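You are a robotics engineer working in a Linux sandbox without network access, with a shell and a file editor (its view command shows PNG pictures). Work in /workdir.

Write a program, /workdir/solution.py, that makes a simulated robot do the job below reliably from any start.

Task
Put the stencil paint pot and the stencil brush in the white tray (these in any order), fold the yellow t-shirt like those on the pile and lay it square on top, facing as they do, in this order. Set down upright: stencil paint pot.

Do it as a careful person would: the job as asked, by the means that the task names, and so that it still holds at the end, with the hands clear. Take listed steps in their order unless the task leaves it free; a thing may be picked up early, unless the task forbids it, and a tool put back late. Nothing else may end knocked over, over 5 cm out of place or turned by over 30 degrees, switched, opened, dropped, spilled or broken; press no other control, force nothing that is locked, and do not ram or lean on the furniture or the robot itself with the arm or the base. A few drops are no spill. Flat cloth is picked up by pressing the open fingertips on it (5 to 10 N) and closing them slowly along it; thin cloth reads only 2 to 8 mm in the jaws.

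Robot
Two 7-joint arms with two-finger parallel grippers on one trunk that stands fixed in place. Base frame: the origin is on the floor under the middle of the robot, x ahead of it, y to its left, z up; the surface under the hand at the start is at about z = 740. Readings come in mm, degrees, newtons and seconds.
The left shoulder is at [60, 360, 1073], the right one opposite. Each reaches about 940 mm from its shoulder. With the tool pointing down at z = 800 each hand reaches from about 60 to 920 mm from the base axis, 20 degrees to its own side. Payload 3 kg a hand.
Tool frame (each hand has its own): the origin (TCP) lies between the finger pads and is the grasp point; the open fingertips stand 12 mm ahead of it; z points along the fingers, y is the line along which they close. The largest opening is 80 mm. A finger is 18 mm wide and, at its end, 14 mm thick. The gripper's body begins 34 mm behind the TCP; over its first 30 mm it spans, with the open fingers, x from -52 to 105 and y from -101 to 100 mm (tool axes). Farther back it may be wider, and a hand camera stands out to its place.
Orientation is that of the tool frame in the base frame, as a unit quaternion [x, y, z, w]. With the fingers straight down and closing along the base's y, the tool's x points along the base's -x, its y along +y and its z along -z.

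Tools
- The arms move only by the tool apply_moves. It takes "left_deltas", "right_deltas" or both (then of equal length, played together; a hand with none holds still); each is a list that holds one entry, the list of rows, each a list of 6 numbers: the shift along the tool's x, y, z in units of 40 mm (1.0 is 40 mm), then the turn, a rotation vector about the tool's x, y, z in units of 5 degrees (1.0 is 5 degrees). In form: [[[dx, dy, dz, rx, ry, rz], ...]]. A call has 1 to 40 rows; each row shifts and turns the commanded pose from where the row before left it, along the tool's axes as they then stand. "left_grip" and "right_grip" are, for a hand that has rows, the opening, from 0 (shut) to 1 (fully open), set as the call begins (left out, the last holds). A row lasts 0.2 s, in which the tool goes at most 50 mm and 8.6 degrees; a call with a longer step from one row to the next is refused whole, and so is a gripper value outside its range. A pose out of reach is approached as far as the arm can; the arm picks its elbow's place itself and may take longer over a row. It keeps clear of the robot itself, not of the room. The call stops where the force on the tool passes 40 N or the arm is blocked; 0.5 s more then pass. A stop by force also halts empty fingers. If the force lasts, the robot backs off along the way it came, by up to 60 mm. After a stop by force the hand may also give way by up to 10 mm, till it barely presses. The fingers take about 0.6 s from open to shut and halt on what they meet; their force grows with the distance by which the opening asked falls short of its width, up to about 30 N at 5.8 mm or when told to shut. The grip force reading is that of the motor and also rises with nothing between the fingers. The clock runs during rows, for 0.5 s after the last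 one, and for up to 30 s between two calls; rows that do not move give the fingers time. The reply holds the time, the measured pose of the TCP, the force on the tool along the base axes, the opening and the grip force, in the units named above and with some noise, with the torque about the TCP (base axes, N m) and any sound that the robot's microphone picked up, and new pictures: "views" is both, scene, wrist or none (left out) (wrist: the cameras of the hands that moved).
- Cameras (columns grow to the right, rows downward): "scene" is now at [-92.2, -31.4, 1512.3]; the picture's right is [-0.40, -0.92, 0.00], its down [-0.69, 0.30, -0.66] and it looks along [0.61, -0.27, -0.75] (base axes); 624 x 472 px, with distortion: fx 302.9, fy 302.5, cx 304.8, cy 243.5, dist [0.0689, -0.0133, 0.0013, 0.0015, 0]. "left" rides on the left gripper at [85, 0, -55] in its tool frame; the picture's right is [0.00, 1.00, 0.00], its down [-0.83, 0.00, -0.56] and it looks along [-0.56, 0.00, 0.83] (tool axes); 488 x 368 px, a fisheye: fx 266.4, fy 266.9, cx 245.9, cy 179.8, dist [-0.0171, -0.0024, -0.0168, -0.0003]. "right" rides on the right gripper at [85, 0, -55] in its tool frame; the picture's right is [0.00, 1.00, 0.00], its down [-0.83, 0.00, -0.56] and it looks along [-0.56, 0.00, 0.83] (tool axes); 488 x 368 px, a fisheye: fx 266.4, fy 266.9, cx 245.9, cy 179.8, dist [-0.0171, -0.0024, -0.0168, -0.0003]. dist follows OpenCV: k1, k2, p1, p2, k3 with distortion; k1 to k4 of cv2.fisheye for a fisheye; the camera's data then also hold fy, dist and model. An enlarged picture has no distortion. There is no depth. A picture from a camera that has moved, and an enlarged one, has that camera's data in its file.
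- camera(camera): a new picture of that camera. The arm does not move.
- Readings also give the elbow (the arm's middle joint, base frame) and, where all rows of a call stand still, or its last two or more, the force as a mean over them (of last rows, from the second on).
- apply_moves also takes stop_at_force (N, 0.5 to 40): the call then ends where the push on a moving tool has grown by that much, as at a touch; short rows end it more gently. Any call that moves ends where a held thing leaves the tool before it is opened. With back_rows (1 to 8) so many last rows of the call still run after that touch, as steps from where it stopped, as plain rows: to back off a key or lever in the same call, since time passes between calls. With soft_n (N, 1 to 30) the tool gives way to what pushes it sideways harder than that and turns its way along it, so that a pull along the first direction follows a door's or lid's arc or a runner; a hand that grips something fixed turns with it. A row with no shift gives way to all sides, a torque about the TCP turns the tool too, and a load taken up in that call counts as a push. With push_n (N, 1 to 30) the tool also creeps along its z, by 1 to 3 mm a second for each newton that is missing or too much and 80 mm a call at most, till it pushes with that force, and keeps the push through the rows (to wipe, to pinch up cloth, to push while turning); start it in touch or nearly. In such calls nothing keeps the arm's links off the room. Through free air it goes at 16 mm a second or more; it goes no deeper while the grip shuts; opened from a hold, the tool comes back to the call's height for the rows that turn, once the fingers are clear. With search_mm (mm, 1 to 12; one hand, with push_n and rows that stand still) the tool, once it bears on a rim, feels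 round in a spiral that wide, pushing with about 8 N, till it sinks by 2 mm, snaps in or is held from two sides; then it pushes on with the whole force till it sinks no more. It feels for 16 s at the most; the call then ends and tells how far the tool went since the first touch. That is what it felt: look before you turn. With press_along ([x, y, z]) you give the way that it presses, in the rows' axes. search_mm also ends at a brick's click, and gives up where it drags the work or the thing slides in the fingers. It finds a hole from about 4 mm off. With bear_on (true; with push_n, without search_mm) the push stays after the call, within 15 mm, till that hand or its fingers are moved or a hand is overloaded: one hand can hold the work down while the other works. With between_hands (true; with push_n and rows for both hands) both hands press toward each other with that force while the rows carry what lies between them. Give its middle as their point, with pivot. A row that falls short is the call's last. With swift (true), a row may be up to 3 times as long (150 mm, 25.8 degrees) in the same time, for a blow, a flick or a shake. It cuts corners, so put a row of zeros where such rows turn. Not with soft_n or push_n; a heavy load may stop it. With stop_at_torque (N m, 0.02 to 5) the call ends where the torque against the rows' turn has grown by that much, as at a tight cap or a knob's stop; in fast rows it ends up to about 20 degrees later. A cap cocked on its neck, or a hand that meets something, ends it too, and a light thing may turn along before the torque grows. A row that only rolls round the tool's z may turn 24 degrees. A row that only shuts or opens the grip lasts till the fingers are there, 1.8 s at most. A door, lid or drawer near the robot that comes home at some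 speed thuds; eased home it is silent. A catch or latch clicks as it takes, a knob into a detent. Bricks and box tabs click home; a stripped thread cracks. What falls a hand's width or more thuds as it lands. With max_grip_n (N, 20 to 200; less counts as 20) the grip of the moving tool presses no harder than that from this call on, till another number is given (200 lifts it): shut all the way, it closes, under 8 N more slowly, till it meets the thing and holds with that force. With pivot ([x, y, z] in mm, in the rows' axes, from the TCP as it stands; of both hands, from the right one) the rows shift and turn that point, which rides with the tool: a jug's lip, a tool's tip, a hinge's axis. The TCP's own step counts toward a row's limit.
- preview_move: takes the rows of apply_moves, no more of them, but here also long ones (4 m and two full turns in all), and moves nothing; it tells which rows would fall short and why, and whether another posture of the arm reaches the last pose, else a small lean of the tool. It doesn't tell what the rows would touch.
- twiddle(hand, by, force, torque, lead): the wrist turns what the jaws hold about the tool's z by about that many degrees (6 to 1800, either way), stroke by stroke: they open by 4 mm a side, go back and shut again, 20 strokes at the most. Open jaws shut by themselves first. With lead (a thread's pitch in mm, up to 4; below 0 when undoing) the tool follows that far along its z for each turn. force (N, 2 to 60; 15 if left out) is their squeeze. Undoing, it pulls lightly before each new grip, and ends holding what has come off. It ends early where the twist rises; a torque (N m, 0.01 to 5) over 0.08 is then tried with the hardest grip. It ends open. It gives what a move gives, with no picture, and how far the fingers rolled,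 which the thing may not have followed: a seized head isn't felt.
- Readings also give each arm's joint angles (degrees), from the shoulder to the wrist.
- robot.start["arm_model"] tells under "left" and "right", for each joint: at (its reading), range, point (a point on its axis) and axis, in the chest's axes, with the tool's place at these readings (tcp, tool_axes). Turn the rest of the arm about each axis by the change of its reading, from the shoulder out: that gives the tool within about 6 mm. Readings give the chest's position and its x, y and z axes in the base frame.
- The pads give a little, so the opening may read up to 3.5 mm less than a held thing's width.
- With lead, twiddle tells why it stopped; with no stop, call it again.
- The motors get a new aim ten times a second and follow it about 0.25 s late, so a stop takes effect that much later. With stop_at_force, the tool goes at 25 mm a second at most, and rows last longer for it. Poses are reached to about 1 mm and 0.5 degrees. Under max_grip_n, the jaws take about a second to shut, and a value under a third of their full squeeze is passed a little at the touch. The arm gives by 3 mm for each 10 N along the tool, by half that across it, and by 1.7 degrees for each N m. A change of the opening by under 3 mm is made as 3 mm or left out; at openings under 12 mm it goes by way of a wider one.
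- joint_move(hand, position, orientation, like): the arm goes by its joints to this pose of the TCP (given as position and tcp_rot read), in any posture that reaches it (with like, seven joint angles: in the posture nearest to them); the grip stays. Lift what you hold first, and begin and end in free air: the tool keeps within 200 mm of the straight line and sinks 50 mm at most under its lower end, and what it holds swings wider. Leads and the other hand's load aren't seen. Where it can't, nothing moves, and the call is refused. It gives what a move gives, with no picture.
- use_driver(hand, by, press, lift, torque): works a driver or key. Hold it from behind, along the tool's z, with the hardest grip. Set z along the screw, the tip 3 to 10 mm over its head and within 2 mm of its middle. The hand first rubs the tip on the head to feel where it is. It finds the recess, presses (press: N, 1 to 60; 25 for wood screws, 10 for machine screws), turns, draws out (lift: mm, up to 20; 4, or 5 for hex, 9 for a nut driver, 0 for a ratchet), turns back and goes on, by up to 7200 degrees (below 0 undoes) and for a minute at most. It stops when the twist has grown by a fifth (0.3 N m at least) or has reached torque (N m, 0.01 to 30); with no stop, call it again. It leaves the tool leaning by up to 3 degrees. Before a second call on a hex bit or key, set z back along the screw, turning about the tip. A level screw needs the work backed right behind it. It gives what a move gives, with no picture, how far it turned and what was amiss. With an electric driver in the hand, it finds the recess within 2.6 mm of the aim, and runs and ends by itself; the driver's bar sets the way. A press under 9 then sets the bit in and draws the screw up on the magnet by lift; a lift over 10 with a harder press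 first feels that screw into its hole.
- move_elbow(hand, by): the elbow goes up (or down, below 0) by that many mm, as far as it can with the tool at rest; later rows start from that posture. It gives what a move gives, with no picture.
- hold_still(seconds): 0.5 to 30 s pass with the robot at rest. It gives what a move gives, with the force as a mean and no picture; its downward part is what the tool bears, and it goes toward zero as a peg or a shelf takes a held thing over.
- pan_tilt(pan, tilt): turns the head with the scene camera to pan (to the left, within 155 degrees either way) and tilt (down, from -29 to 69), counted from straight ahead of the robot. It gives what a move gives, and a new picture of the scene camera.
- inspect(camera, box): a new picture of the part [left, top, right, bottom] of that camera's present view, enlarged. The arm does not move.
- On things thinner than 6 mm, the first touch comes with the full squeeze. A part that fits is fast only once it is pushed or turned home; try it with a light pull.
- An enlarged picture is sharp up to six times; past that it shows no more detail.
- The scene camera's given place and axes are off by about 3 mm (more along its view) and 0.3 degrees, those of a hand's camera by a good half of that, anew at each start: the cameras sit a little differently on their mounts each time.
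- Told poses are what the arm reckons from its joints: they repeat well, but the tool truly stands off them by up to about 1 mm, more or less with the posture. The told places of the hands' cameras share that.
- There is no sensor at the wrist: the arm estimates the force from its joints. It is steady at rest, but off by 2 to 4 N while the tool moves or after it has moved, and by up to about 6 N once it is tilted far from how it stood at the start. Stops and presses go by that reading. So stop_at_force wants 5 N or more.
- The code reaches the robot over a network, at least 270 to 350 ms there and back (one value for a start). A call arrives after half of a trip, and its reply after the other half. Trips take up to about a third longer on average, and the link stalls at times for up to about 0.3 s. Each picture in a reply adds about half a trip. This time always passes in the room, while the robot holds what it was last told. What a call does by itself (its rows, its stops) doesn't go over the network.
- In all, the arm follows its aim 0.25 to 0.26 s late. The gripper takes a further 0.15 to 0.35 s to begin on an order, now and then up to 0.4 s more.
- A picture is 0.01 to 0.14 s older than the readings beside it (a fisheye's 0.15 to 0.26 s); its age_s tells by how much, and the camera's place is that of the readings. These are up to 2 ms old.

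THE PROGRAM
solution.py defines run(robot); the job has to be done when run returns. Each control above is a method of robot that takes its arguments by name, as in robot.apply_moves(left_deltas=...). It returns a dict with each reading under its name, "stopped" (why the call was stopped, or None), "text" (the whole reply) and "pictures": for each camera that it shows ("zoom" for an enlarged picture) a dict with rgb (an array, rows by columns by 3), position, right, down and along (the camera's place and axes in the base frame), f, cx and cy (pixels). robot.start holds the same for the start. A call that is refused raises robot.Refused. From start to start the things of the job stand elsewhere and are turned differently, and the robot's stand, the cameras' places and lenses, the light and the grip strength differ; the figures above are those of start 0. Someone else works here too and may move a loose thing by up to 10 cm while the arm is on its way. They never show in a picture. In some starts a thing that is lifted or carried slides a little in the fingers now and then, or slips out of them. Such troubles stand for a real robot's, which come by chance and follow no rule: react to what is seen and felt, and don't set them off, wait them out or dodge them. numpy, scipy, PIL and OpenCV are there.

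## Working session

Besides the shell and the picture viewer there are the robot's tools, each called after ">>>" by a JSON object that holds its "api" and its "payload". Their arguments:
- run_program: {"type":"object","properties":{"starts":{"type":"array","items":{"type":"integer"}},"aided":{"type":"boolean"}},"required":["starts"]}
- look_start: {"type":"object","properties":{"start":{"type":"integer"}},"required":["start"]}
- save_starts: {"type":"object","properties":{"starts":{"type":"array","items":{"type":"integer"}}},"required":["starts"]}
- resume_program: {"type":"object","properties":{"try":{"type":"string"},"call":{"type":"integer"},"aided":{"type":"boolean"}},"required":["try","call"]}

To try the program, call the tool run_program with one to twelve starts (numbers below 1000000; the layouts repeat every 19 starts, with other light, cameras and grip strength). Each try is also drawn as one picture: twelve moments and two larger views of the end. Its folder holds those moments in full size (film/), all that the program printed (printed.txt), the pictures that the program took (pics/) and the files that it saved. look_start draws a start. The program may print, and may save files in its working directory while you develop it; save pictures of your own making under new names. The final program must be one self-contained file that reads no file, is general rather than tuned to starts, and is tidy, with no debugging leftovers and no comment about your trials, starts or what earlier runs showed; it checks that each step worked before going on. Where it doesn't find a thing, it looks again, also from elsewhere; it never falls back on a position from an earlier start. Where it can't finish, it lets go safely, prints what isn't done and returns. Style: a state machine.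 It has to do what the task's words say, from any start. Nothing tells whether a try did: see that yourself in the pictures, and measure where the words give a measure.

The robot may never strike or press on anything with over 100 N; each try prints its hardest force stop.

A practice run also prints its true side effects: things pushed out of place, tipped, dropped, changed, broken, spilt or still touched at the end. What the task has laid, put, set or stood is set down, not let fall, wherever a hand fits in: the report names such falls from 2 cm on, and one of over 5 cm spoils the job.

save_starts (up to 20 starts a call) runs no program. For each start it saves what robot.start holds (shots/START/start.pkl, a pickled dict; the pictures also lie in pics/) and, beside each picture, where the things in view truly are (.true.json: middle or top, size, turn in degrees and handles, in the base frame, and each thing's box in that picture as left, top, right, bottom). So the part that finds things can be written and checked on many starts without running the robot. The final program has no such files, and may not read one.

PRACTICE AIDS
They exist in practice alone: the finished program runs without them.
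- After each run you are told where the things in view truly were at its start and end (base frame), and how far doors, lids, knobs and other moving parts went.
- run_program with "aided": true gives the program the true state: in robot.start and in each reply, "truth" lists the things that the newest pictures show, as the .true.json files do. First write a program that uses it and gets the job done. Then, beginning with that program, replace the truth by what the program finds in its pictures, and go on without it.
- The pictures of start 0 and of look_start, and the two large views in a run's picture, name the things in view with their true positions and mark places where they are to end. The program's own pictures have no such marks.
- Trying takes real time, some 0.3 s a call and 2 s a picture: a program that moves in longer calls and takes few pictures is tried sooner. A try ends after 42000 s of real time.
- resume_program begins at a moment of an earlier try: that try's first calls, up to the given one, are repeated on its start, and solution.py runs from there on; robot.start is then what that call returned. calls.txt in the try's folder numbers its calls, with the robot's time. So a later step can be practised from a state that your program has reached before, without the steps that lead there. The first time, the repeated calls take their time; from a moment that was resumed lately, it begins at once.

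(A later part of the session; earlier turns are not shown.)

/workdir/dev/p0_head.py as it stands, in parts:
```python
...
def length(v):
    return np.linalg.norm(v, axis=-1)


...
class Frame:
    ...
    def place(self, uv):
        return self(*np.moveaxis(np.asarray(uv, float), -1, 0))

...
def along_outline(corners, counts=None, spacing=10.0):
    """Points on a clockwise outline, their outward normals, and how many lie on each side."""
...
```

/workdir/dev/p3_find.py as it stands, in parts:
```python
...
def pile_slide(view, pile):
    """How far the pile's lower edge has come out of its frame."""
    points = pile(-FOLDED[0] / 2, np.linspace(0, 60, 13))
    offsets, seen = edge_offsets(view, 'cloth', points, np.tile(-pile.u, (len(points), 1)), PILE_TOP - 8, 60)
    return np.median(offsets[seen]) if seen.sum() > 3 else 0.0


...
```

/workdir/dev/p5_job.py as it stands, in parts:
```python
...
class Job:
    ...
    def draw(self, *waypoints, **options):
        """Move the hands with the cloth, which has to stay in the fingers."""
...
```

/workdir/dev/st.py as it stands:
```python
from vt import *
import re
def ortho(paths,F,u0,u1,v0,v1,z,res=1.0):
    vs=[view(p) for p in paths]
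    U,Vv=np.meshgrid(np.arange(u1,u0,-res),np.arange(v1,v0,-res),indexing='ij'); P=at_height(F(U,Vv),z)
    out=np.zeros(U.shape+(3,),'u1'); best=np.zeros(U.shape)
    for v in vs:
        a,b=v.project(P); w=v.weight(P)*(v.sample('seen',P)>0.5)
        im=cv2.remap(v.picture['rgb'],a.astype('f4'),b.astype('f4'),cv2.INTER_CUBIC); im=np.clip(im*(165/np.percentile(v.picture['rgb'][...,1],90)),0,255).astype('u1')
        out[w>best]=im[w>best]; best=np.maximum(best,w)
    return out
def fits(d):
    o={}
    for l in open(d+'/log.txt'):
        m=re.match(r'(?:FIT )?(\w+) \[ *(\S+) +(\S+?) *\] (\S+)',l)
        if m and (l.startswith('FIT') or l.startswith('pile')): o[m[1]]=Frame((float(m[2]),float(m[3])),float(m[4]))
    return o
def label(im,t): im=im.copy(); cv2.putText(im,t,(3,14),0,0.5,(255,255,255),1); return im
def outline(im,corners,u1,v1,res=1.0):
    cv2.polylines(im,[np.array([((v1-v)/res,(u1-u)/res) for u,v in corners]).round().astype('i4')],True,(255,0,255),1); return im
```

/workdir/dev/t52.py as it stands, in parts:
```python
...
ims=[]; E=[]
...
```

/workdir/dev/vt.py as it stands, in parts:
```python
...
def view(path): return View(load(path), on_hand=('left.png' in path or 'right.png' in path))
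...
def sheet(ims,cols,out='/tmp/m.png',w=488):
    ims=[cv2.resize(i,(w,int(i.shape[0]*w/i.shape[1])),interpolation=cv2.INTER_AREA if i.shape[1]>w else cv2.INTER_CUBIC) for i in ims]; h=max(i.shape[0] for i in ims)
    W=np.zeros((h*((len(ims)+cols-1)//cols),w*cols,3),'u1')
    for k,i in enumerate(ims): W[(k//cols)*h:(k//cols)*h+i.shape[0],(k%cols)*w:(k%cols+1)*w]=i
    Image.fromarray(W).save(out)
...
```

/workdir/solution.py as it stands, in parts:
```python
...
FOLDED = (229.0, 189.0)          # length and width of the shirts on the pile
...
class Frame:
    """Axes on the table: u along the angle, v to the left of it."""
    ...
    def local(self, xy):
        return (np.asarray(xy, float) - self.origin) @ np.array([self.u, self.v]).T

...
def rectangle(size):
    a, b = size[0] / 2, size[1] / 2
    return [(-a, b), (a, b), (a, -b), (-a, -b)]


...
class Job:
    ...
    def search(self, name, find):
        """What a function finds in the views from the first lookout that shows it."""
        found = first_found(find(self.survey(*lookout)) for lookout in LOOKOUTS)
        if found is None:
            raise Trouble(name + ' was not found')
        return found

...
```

>>> {"api": "run_program", "payload": {"starts": [320,321,322,323,324,325,326,327,328,329,330,331]}}

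```text
start 320: the program ran to its end; ended at 262 s after 105 calls; force stops 0; side effects: none; picture: runs/032_start320/film.png
truly, at the start (base frame, mm): stencil paint pot middle [534.0, -41.0, 766.0], turned -77.0 degrees; white tray inside top [646.0, 127.0, 744.0], turned -155.0 degrees; stencil brush middle [706.0, -57.0, 782.0], turned -21.0 degrees; yellow t-shirt middle [753.0, -383.0, 742.0], its own corners (two of the hem, then the upper outer ends) [[507.0, -239.0, 742.0], [538.0, -567.0, 741.0], [891.0, -624.0, 743.0], [844.0, -122.0, 743.0]], the middle of its top edge [955.0, -365.0, 742.0], 100% lying open; white tray middle [646.0, 127.0, 760.0], turned -155.0 degrees
truly, at the end (base frame, mm): stencil paint pot middle [645.0, 97.0, 770.0], turned -77.0 degrees; white tray inside top [646.0, 127.0, 744.0], turned -155.0 degrees; stencil brush middle [669.0, 172.0, 786.0], turned -24.0 degrees; yellow t-shirt middle [558.0, -638.0, 793.0], its own corners (two of the hem, then the upper outer ends) [[659.0, -616.0, 783.0], [626.0, -711.0, 790.0], [577.0, -611.0, 789.0], [586.0, -714.0, 796.0]], the middle of its top edge [678.0, -677.0, 783.0], 29% lying open; folded yellow t-shirt middle [570.0, -653.0, 771.0], turned -100.0 degrees; folded yellow t-shirt middle [607.0, -660.0, 750.0], turned -104.0 degrees; white tray middle [646.0, 127.0, 760.0], turned -155.0 degrees
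Done.

start 321: the program ran to its end; ended at 255 s after 100 calls; force stops 0; side effects: none; picture: runs/032_start321/film.png
truly, at the start (base frame, mm): stencil paint pot middle [592.0, 117.0, 766.0], turned -104.0 degrees; white tray inside top [744.0, 296.0, 744.0], turned 160.0 degrees; stencil brush middle [514.0, 212.0, 782.0], turned -119.0 degrees; yellow t-shirt middle [681.0, -260.0, 742.0], its own corners (two of the hem, then the upper outer ends) [[433.0, -120.0, 742.0], [469.0, -451.0, 742.0], [823.0, -499.0, 743.0], [767.0, 3.0, 743.0]], the middle of its top edge [883.0, -238.0, 742.0], 100% lying open; white tray middle [744.0, 296.0, 760.0], turned 160.0 degrees
truly, at the end (base frame, mm): stencil paint pot middle [750.0, 268.0, 770.0], turned -56.0 degrees; white tray inside top [744.0, 296.0, 744.0], turned 160.0 degrees; stencil brush middle [716.0, 339.0, 786.0], turned -122.0 degrees; yellow t-shirt middle [666.0, -663.0, 792.0], its own corners (two of the hem, then the upper outer ends) [[752.0, -587.0, 786.0], [773.0, -685.0, 791.0], [682.0, -617.0, 790.0], [718.0, -711.0, 796.0]], the middle of its top edge [772.0, -627.0, 783.0], 28% lying open; folded yellow t-shirt middle [683.0, -657.0, 771.0], turned -72.0 degrees; folded yellow t-shirt middle [693.0, -646.0, 750.0], turned -75.0 degrees; white tray middle [744.0, 296.0, 760.0], turned 160.0 degrees
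Done.

start 322: the program ran to its end; ended at 262 s after 102 calls; force stops 0; side effects: none; picture: runs/032_start322/film.png
truly, at the start (base frame, mm): stencil paint pot middle [571.0, 301.0, 766.0], turned -41.0 degrees; white tray inside top [774.0, 205.0, 744.0], turned -103.0 degrees; stencil brush middle [494.0, 78.0, 782.0], turned 169.0 degrees; yellow t-shirt middle [689.0, -230.0, 742.0], its own corners (two of the hem, then the upper outer ends) [[460.0, -61.0, 742.0], [456.0, -394.0, 742.0], [801.0, -483.0, 743.0], [807.0, 21.0, 743.0]], the middle of its top edge [892.0, -232.0, 742.0], 100% lying open; white tray middle [774.0, 205.0, 760.0], turned -103.0 degrees; folded yellow t-shirt middle [583.0, -522.0, 771.0], turned -91.0 degrees; folded yellow t-shirt middle [593.0, -520.0, 750.0], turned -93.0 degrees
truly, at the end (base frame, mm): stencil paint pot middle [768.0, 169.0, 770.0], turned -47.0 degrees; white tray inside top [774.0, 205.0, 744.0], turned -103.0 degrees; stencil brush middle [755.0, 250.0, 786.0], turned 174.0 degrees; yellow t-shirt middle [561.0, -519.0, 794.0], its own corners (two of the hem, then the upper outer ends) [[659.0, -482.0, 789.0], [655.0, -573.0, 791.0], [581.0, -483.0, 796.0], [597.0, -579.0, 798.0]], the middle of its top edge [674.0, -514.0, 783.0], 28% lying open; folded yellow t-shirt middle [572.0, -522.0, 771.0], turned -89.0 degrees; folded yellow t-shirt middle [590.0, -520.0, 750.0], turned -93.0 degrees; white tray middle [774.0, 205.0, 760.0], turned -103.0 degrees
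Done.

start 323: the program ran to its end; ended at 260 s after 101 calls; force stops 0; side effects: none; picture: runs/032_start323/film.png
truly, at the start (base frame, mm): stencil paint pot middle [577.0, 28.0, 766.0], turned 112.0 degrees; white tray inside top [755.0, 34.0, 744.0], turned -117.0 degrees; stencil brush middle [429.0, -153.0, 782.0], turned -145.0 degrees; yellow t-shirt middle [660.0, -396.0, 742.0], its own corners (two of the hem, then the upper outer ends) [[423.0, -236.0, 742.0], [433.0, -569.0, 742.0], [781.0, -645.0, 743.0], [767.0, -140.0, 743.0]], the middle of its top edge [862.0, -390.0, 742.0], 100% lying open; white tray middle [755.0, 34.0, 760.0], turned -117.0 degrees
truly, at the end (base frame, mm): stencil paint pot middle [740.0, 12.0, 770.0], turned 104.0 degrees; white tray inside top [755.0, 34.0, 744.0], turned -117.0 degrees; stencil brush middle [746.0, 83.0, 786.0], turned -147.0 degrees; yellow t-shirt middle [559.0, -791.0, 794.0], its own corners (two of the hem, then the upper outer ends) [[659.0, -793.0, 785.0], [630.0, -869.0, 790.0], [598.0, -759.0, 792.0], [574.0, -867.0, 811.0]], the middle of its top edge [670.0, -830.0, 782.0], 27% lying open; folded yellow t-shirt middle [559.0, -796.0, 771.0], turned -114.0 degrees; folded yellow t-shirt middle [580.0, -798.0, 750.0], turned -115.0 degrees
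Done.

start 324: the program ran to its end; ended at 321 s after 125 calls; force stops 0; side effects: none; picture: runs/032_start324/film.png
truly, at the start (base frame, mm): stencil paint pot middle [467.0, 75.0, 766.0], turned 13.0 degrees; white tray inside top [764.0, 139.0, 744.0], turned -107.0 degrees; stencil brush middle [599.0, 117.0, 782.0], turned 178.0 degrees; yellow t-shirt middle [671.0, -241.0, 742.0], its own corners (two of the hem, then the upper outer ends) [[408.0, -131.0, 742.0], [484.0, -456.0, 742.0], [840.0, -460.0, 743.0], [725.0, 31.0, 743.0]], the middle of its top edge [868.0, -194.0, 742.0], 100% lying open; white tray middle [764.0, 139.0, 760.0], turned -107.0 degrees; folded yellow t-shirt middle [540.0, -590.0, 771.0], turned -115.0 degrees; folded yellow t-shirt middle [549.0, -585.0, 750.0], turned -118.0 degrees
truly, at the end (base frame, mm): stencil paint pot middle [756.0, 103.0, 770.0], turned 72.0 degrees; white tray inside top [764.0, 139.0, 744.0], turned -107.0 degrees; stencil brush middle [752.0, 183.0, 786.0], turned -176.0 degrees; yellow t-shirt middle [532.0, -578.0, 793.0], its own corners (two of the hem, then the upper outer ends) [[633.0, -574.0, 784.0], [594.0, -659.0, 790.0], [566.0, -560.0, 790.0], [546.0, -653.0, 797.0]], the middle of its top edge [644.0, -625.0, 783.0], 29% lying open; folded yellow t-shirt middle [540.0, -590.0, 771.0], turned -115.0 degrees; folded yellow t-shirt middle [549.0, -585.0, 750.0], turned -118.0 degrees; white tray middle [764.0, 139.0, 760.0], turned -107.0 degrees
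Setback: the stencil paint pot slipped from the fingers
Done.

start 325: the program ran to its end; ended at 247 s after 100 calls; force stops 0; side effects: none; picture: runs/032_start325/film.png
truly, at the start (base frame, mm): stencil paint pot middle [426.0, 58.0, 766.0], turned -70.0 degrees; white tray inside top [802.0, 236.0, 744.0], turned -57.0 degrees; stencil brush middle [573.0, 248.0, 782.0], turned -64.0 degrees; yellow t-shirt middle [731.0, -197.0, 742.0], its own corners (two of the hem, then the upper outer ends) [[465.0, -96.0, 742.0], [550.0, -418.0, 742.0], [906.0, -412.0, 743.0], [777.0, 76.0, 743.0]], the middle of its top edge [927.0, -146.0, 742.0], 100% lying open
truly, at the end (base frame, mm): stencil paint pot middle [821.0, 208.0, 770.0], turned -70.0 degrees; white tray inside top [802.0, 236.0, 744.0], turned -57.0 degrees; stencil brush middle [808.0, 287.0, 786.0], turned -61.0 degrees; yellow t-shirt middle [604.0, -663.0, 793.0], its own corners (two of the hem, then the upper outer ends) [[709.0, -653.0, 786.0], [677.0, -739.0, 791.0], [641.0, -629.0, 792.0], [632.0, -731.0, 803.0]], the middle of its top edge [720.0, -691.0, 782.0], 29% lying open; folded yellow t-shirt middle [610.0, -667.0, 771.0], turned -104.0 degrees; folded yellow t-shirt middle [620.0, -667.0, 750.0], turned -107.0 degrees; white tray middle [802.0, 236.0, 760.0], turned -57.0 degrees
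Done.

start 326: the program ran to its end; ended at 270 s after 102 calls; force stops 0; side effects: none; picture: runs/032_start326/film.png
truly, at the start (base frame, mm): stencil paint pot middle [471.0, 50.0, 766.0], turned -8.0 degrees; white tray inside top [819.0, 114.0, 744.0], turned -71.0 degrees; stencil brush middle [609.0, 90.0, 782.0], turned -15.0 degrees; yellow t-shirt middle [678.0, -316.0, 742.0], its own corners (two of the hem, then the upper outer ends) [[430.0, -176.0, 742.0], [466.0, -507.0, 742.0], [820.0, -555.0, 743.0], [764.0, -53.0, 743.0]], the middle of its top edge [880.0, -294.0, 742.0], 100% lying open; white tray middle [819.0, 114.0, 760.0], turned -71.0 degrees
truly, at the end (base frame, mm): stencil paint pot middle [802.0, 93.0, 770.0], turned -3.0 degrees; white tray inside top [819.0, 114.0, 744.0], turned -71.0 degrees; stencil brush middle [820.0, 158.0, 786.0], turned -22.0 degrees; yellow t-shirt middle [762.0, -739.0, 794.0], its own corners (two of the hem, then the upper outer ends) [[863.0, -706.0, 790.0], [856.0, -788.0, 790.0], [782.0, -709.0, 790.0], [797.0, -801.0, 796.0]], the middle of its top edge [879.0, -741.0, 783.0], 28% lying open; folded yellow t-shirt middle [780.0, -737.0, 771.0], turned -93.0 degrees; folded yellow t-shirt middle [791.0, -736.0, 750.0], turned -95.0 degrees
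Done.

start 327: the program ran to its end; ended at 247 s after 100 calls; force stops 0; side effects: none; picture: runs/032_start327/film.png
truly, at the start (base frame, mm): stencil paint pot middle [642.0, 60.0, 766.0], turned -145.0 degrees; white tray inside top [805.0, 196.0, 744.0], turned -98.0 degrees; stencil brush middle [578.0, 274.0, 782.0], turned -46.0 degrees; yellow t-shirt middle [657.0, -246.0, 742.0], its own corners (two of the hem, then the upper outer ends) [[425.0, -80.0, 742.0], [426.0, -413.0, 742.0], [772.0, -498.0, 743.0], [771.0, 7.0, 743.0]], the middle of its top edge [860.0, -245.0, 742.0], 100% lying open; white tray middle [805.0, 196.0, 760.0], turned -98.0 degrees
truly, at the end (base frame, mm): stencil paint pot middle [806.0, 164.0, 770.0], turned -144.0 degrees; white tray inside top [805.0, 196.0, 744.0], turned -98.0 degrees; stencil brush middle [834.0, 232.0, 786.0], turned -48.0 degrees; yellow t-shirt middle [676.0, -734.0, 795.0], its own corners (two of the hem, then the upper outer ends) [[734.0, -641.0, 788.0], [791.0, -730.0, 792.0], [691.0, -691.0, 797.0], [732.0, -773.0, 807.0]], the middle of its top edge [769.0, -681.0, 783.0], 27% lying open; folded yellow t-shirt middle [683.0, -729.0, 771.0], turned -60.0 degrees; folded yellow t-shirt middle [696.0, -721.0, 750.0], turned -66.0 degrees; white tray middle [805.0, 196.0, 760.0], turned -98.0 degrees
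Done.

start 328: the program ran to its end; ended at 264 s after 104 calls; force stops 0; side effects: none; picture: runs/032_start328/film.png
truly, at the start (base frame, mm): stencil paint pot middle [559.0, 22.0, 766.0], turned 111.0 degrees; white tray inside top [725.0, 159.0, 744.0], turned -73.0 degrees; stencil brush middle [583.0, 368.0, 782.0], turned -22.0 degrees; yellow t-shirt middle [788.0, -217.0, 742.0], its own corners (two of the hem, then the upper outer ends) [[534.0, -88.0, 742.0], [585.0, -417.0, 742.0], [940.0, -448.0, 743.0], [862.0, 50.0, 743.0]], the middle of its top edge [989.0, -186.0, 742.0], 100% lying open; folded yellow t-shirt middle [624.0, -537.0, 771.0], turned -100.0 degrees; white tray middle [725.0, 159.0, 760.0], turned -73.0 degrees; folded yellow t-shirt middle [634.0, -539.0, 750.0], turned -103.0 degrees
truly, at the end (base frame, mm): stencil paint pot middle [736.0, 126.0, 770.0], turned 113.0 degrees; white tray inside top [725.0, 159.0, 744.0], turned -73.0 degrees; stencil brush middle [745.0, 207.0, 786.0], turned -24.0 degrees; yellow t-shirt middle [583.0, -529.0, 794.0], its own corners (two of the hem, then the upper outer ends) [[679.0, -513.0, 785.0], [660.0, -588.0, 790.0], [616.0, -505.0, 790.0], [608.0, -599.0, 796.0]], the middle of its top edge [703.0, -543.0, 783.0], 29% lying open; folded yellow t-shirt middle [596.0, -531.0, 771.0], turned -100.0 degrees; folded yellow t-shirt middle [619.0, -538.0, 750.0], turned -101.0 degrees; white tray middle [725.0, 159.0, 760.0], turned -73.0 degrees
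Done.

start 329: the program ran to its end; ended at 268 s after 105 calls; force stops 0; side effects: none; picture: runs/032_start329/film.png
truly, at the start (base frame, mm): stencil paint pot middle [473.0, 173.0, 766.0], turned -66.0 degrees; white tray inside top [731.0, 85.0, 744.0], turned -172.0 degrees; stencil brush middle [592.0, 1.0, 782.0], turned 94.0 degrees; yellow t-shirt middle [687.0, -309.0, 742.0], its own corners (two of the hem, then the upper outer ends) [[444.0, -161.0, 742.0], [469.0, -493.0, 742.0], [821.0, -552.0, 743.0], [783.0, -49.0, 743.0]], the middle of its top edge [890.0, -294.0, 742.0], 100% lying open; white tray middle [731.0, 85.0, 760.0], turned -172.0 degrees
truly, at the end (base frame, mm): stencil paint pot middle [722.0, 57.0, 770.0], turned -60.0 degrees; white tray inside top [731.0, 85.0, 744.0], turned -172.0 degrees; stencil brush middle [765.0, 121.0, 786.0], turned 91.0 degrees; yellow t-shirt middle [722.0, -767.0, 792.0], its own corners (two of the hem, then the upper outer ends) [[821.0, -756.0, 786.0], [795.0, -832.0, 792.0], [751.0, -748.0, 791.0], [751.0, -837.0, 798.0]], the middle of its top edge [841.0, -795.0, 782.0], 29% lying open; folded yellow t-shirt middle [729.0, -769.0, 771.0], turned -103.0 degrees; folded yellow t-shirt middle [739.0, -770.0, 750.0], turned -106.0 degrees; white tray middle [731.0, 85.0, 760.0], turned -172.0 degrees
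Done.

start 330: the program ran to its end; ended at 251 s after 96 calls; force stops 0; side effects: none; picture: runs/032_start330/film.png
truly, at the start (base frame, mm): stencil paint pot middle [657.0, 348.0, 766.0], turned 115.0 degrees; white tray inside top [799.0, 147.0, 744.0], turned 121.0 degrees; stencil brush middle [608.0, 134.0, 782.0], turned 122.0 degrees; yellow t-shirt middle [626.0, -244.0, 742.0], its own corners (two of the hem, then the upper outer ends) [[379.0, -102.0, 742.0], [413.0, -434.0, 742.0], [766.0, -483.0, 743.0], [714.0, 19.0, 743.0]], the middle of its top edge [828.0, -223.0, 742.0], 100% lying open; white tray middle [799.0, 147.0, 760.0], turned 121.0 degrees
truly, at the end (base frame, mm): stencil paint pot middle [787.0, 123.0, 770.0], turned 115.0 degrees; white tray inside top [799.0, 147.0, 744.0], turned 121.0 degrees; stencil brush middle [806.0, 196.0, 786.0], turned 128.0 degrees; yellow t-shirt middle [512.0, -646.0, 792.0], its own corners (two of the hem, then the upper outer ends) [[593.0, -586.0, 785.0], [621.0, -673.0, 788.0], [520.0, -605.0, 796.0], [563.0, -705.0, 797.0]], the middle of its top edge [629.0, -632.0, 783.0], 29% lying open; folded yellow t-shirt middle [524.0, -647.0, 771.0], turned -83.0 degrees; folded yellow t-shirt middle [536.0, -638.0, 750.0], turned -86.0 degrees; white tray middle [799.0, 147.0, 760.0], turned 121.0 degrees
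Done.

start 331: the program ran to its end; ended at 247 s after 99 calls; force stops 0; side effects: none; picture: runs/032_start331/film.png
truly, at the start (base frame, mm): stencil paint pot middle [432.0, -70.0, 766.0], turned -68.0 degrees; white tray inside top [739.0, 61.0, 744.0], turned -83.0 degrees; stencil brush middle [530.0, 246.0, 782.0], turned 38.0 degrees; yellow t-shirt middle [743.0, -323.0, 742.0], its own corners (two of the hem, then the upper outer ends) [[504.0, -168.0, 742.0], [520.0, -501.0, 742.0], [870.0, -570.0, 743.0], [846.0, -66.0, 743.0]], the middle of its top edge [946.0, -314.0, 742.0], 100% lying open; white tray middle [739.0, 61.0, 760.0], turned -83.0 degrees
truly, at the end (base frame, mm): stencil paint pot middle [746.0, 25.0, 770.0], turned -73.0 degrees; white tray inside top [739.0, 61.0, 744.0], turned -83.0 degrees; stencil brush middle [761.0, 105.0, 786.0], turned 43.0 degrees; yellow t-shirt middle [607.0, -684.0, 794.0], its own corners (two of the hem, then the upper outer ends) [[708.0, -649.0, 787.0], [692.0, -742.0, 792.0], [629.0, -657.0, 797.0], [642.0, -745.0, 797.0]], the middle of its top edge [723.0, -689.0, 783.0], 28% lying open; folded yellow t-shirt middle [616.0, -688.0, 771.0], turned -95.0 degrees; folded yellow t-shirt middle [626.0, -690.0, 750.0], turned -98.0 degrees
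Done.
```

```bash
cd /workdir/dev; cp ../solution.py old/solution_032.py; cat > t55.py <<'E'
# final sheet for runs without a log: pile frame taken from the last picture's collar-free fit to an earlier logged run of the layout
from st import *
import re
def layout_pile(k):
    for d in sorted(glob.glob('/workdir/runs/0[23]*'),reverse=True):
        try: L=open(d+'/log.txt').read()
        except OSError: continue
        m=re.search(r'\npile \[ *(\S+) +(\S+?) *\] (\S+)',L)
        if m and int(d.split('start')[-1])%19==k%19: return Frame((float(m[1]),float(m[2])),float(m[3]))
if __name__=='__main__':
    T=eval(sys.argv[2]) if len(sys.argv)>2 else {}; ims=[]
    for d in sorted(glob.glob(f'/workdir/runs/{sys.argv[1]}_*')):
        k=int(d.split('start')[-1]); F0=layout_pile(k); F=F0
        if k in T:
            px,py,yaw,sx,sy,nx,ny=T[k]; F=Frame((px,py),yaw+90)
            print(k,'pile moved',F0.local(F.origin).round(),'shirt middle',F.local((sx,sy)).round(),'neck',F.local((nx,ny)).round())
        P=sorted(glob.glob(d+'/pics/*_right.png'))
        ims.append(label(outline(ortho([P[-1]],F,-165,165,-150,150,800,res=1.0),rectangle(FOLDED),165,150),str(k)))
    sheet(ims,4,w=330)
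E
rm -f /tmp/m.png; python3 t55.py 032 "{320:(570,-653,-100,558,-638,678,-677),321:(683,-657,-72,666,-663,772,-627),322:(572,-522,-89,561,-519,674,-514),323:(559,-796,-114,559,-791,670,-830),324:(540,-590,-115,532,-578,644,-625),325:(610,-667,-104,604,-663,720,-691),326:(780,-737,-93,762,-739,879,-741),327:(683,-729,-60,676,-734,769,-681),328:(596,-531,-100,583,-529,703,-543),329:(729,-769,-103,722,-767,841,-795),330:(524,-647,-83,512,-646,629,-632),331:(616,-688,-95,607,-684,723,-689)}"
```

```text
320 pile moved [-50.  -6.] shirt middle [-14.  13.] neck [111.  -5.]
321 pile moved [-3. -2.] shirt middle [-18.  -0.] neck [94.  1.]
322 pile moved [-12.  -3.] shirt middle [-11.   3.] neck [102.   6.]
323 pile moved [-16.  -1.] shirt middle [-2.  5.] neck [115.  14.]
324 pile moved [-3. -5.] shirt middle [-12.   7.] neck [109.  12.]
325 pile moved [-3. -3.] shirt middle [-7.  2.] neck [113.   3.]
326 pile moved [-7. -2.] shirt middle [-18.  -3.] neck [99.  1.]
327 pile moved [-8.  1.] shirt middle [-9. -1.] neck [98. -1.]
328 pile moved [-31.  -5.] shirt middle [-13.  -0.] neck [107.   7.]
329 pile moved [-1. -4.] shirt middle [-7.  0.] neck [115.  -0.]
330 pile moved [-2. -2.] shirt middle [-12.   2.] neck [106.   2.]
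331 pile moved [ 0. -2.] shirt middle [-9.  3.] neck [107.   8.]
```

View /tmp/m.png

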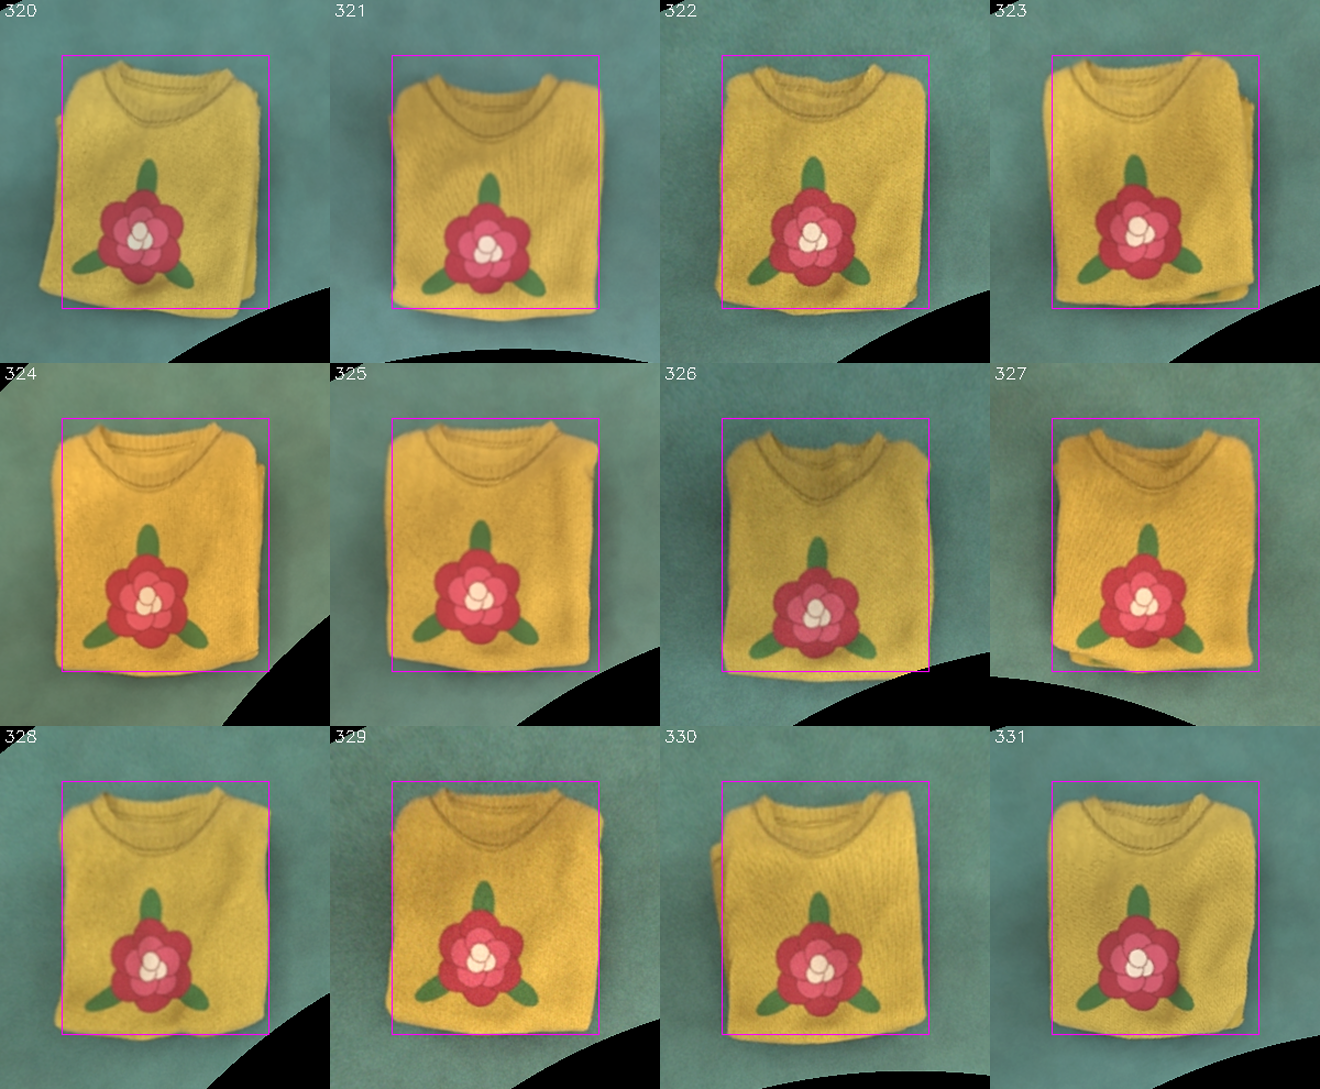

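```bash
cd /workdir/dev; cat > t56.py <<'E'
from t55 import *
ims=[]
for k in sys.argv[2:]:
    d=glob.glob(f'/workdir/runs/{sys.argv[1]}_start{k}')[0]; F=layout_pile(int(k)); P=sorted(glob.glob(d+'/pics/*_right.png'))[:-1]
    S=[]
    for p in P[::-1]:
        v=view(p)
        if v.position[2]>1000 or length(v.position[:2]-F.origin)>260: break
        S.append((p,v))
    out=[]
    for p,v in S[::-1]:
        R=np.array([v.picture[a] for a in ('right','down','along')]); X=-0.829*R[1]-0.559*R[2]; Z=-0.559*R[1]+0.829*R[2]; tcp=v.position-85*X+55*Z
        out.append((int(F.local(tcp[:2])[0]),int(tcp[2]),float(pile_slide(v,F))))
        ims.append(label(draw(v,along_outline(F.place(rectangle(FOLDED)))[0],782),f'{k} {out[-1]}'))
    print(k,out)
sheet(ims[:24],6,w=260)
E
rm -f /tmp/m.png; python3 t56.py 032 320 328; cp /tmp/m.png /tmp/m2.png; python3 t56.py 032 322 323 327; ls ../runs/032_start320/film
```

```text
320 [(95, 847, 0.0), (20, 847, 0.0), (0, 843, 6.0), (-19, 838, 6.5), (-40, 834, 7.0), (-39, 874, 8.0), (-58, 869, 21.0), (-63, 905, 43.5), (-86, 904, 46.0), (-106, 897, 46.0), (-126, 888, 47.0)]
328 [(94, 847, 0.0), (18, 847, 0.0), (-1, 843, 0.0), (-21, 839, 11.0), (-23, 878, 12.0), (-42, 874, 13.0), (-62, 869, 27.0), (-69, 904, 27.0), (-88, 897, 28.0), (-109, 887, 28.0)]
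322 [(93, 847, 0.0), (18, 848, 0.0), (-2, 842, 6.0), (-23, 838, 6.0), (-42, 834, 6.0), (-62, 829, 10.0), (-60, 869, 10.0), (-80, 862, 10.0), (-100, 853, 10.0)]
323 [(98, 845, 0.0), (24, 847, 0.0), (1, 843, -2.0), (-19, 839, 7.0), (-18, 878, 13.0), (-38, 874, 13.0), (-58, 868, 13.0), (-78, 863, 12.0), (-98, 852, 13.0)]
327 [(94, 848, 0.0), (20, 846, 0.0), (0, 843, 5.0), (-20, 839, 5.0), (-41, 834, 4.5), (-60, 829, 5.0), (-81, 822, 5.0), (-100, 812, 6.0)]
00_0s.png
01_11s.png
02_27s.png
03_52s.png
04_68s.png
05_86s.png
06_106s.png
07_126s.png
08_152s.png
09_196s.png
10_233s.png
11_262s.png
```

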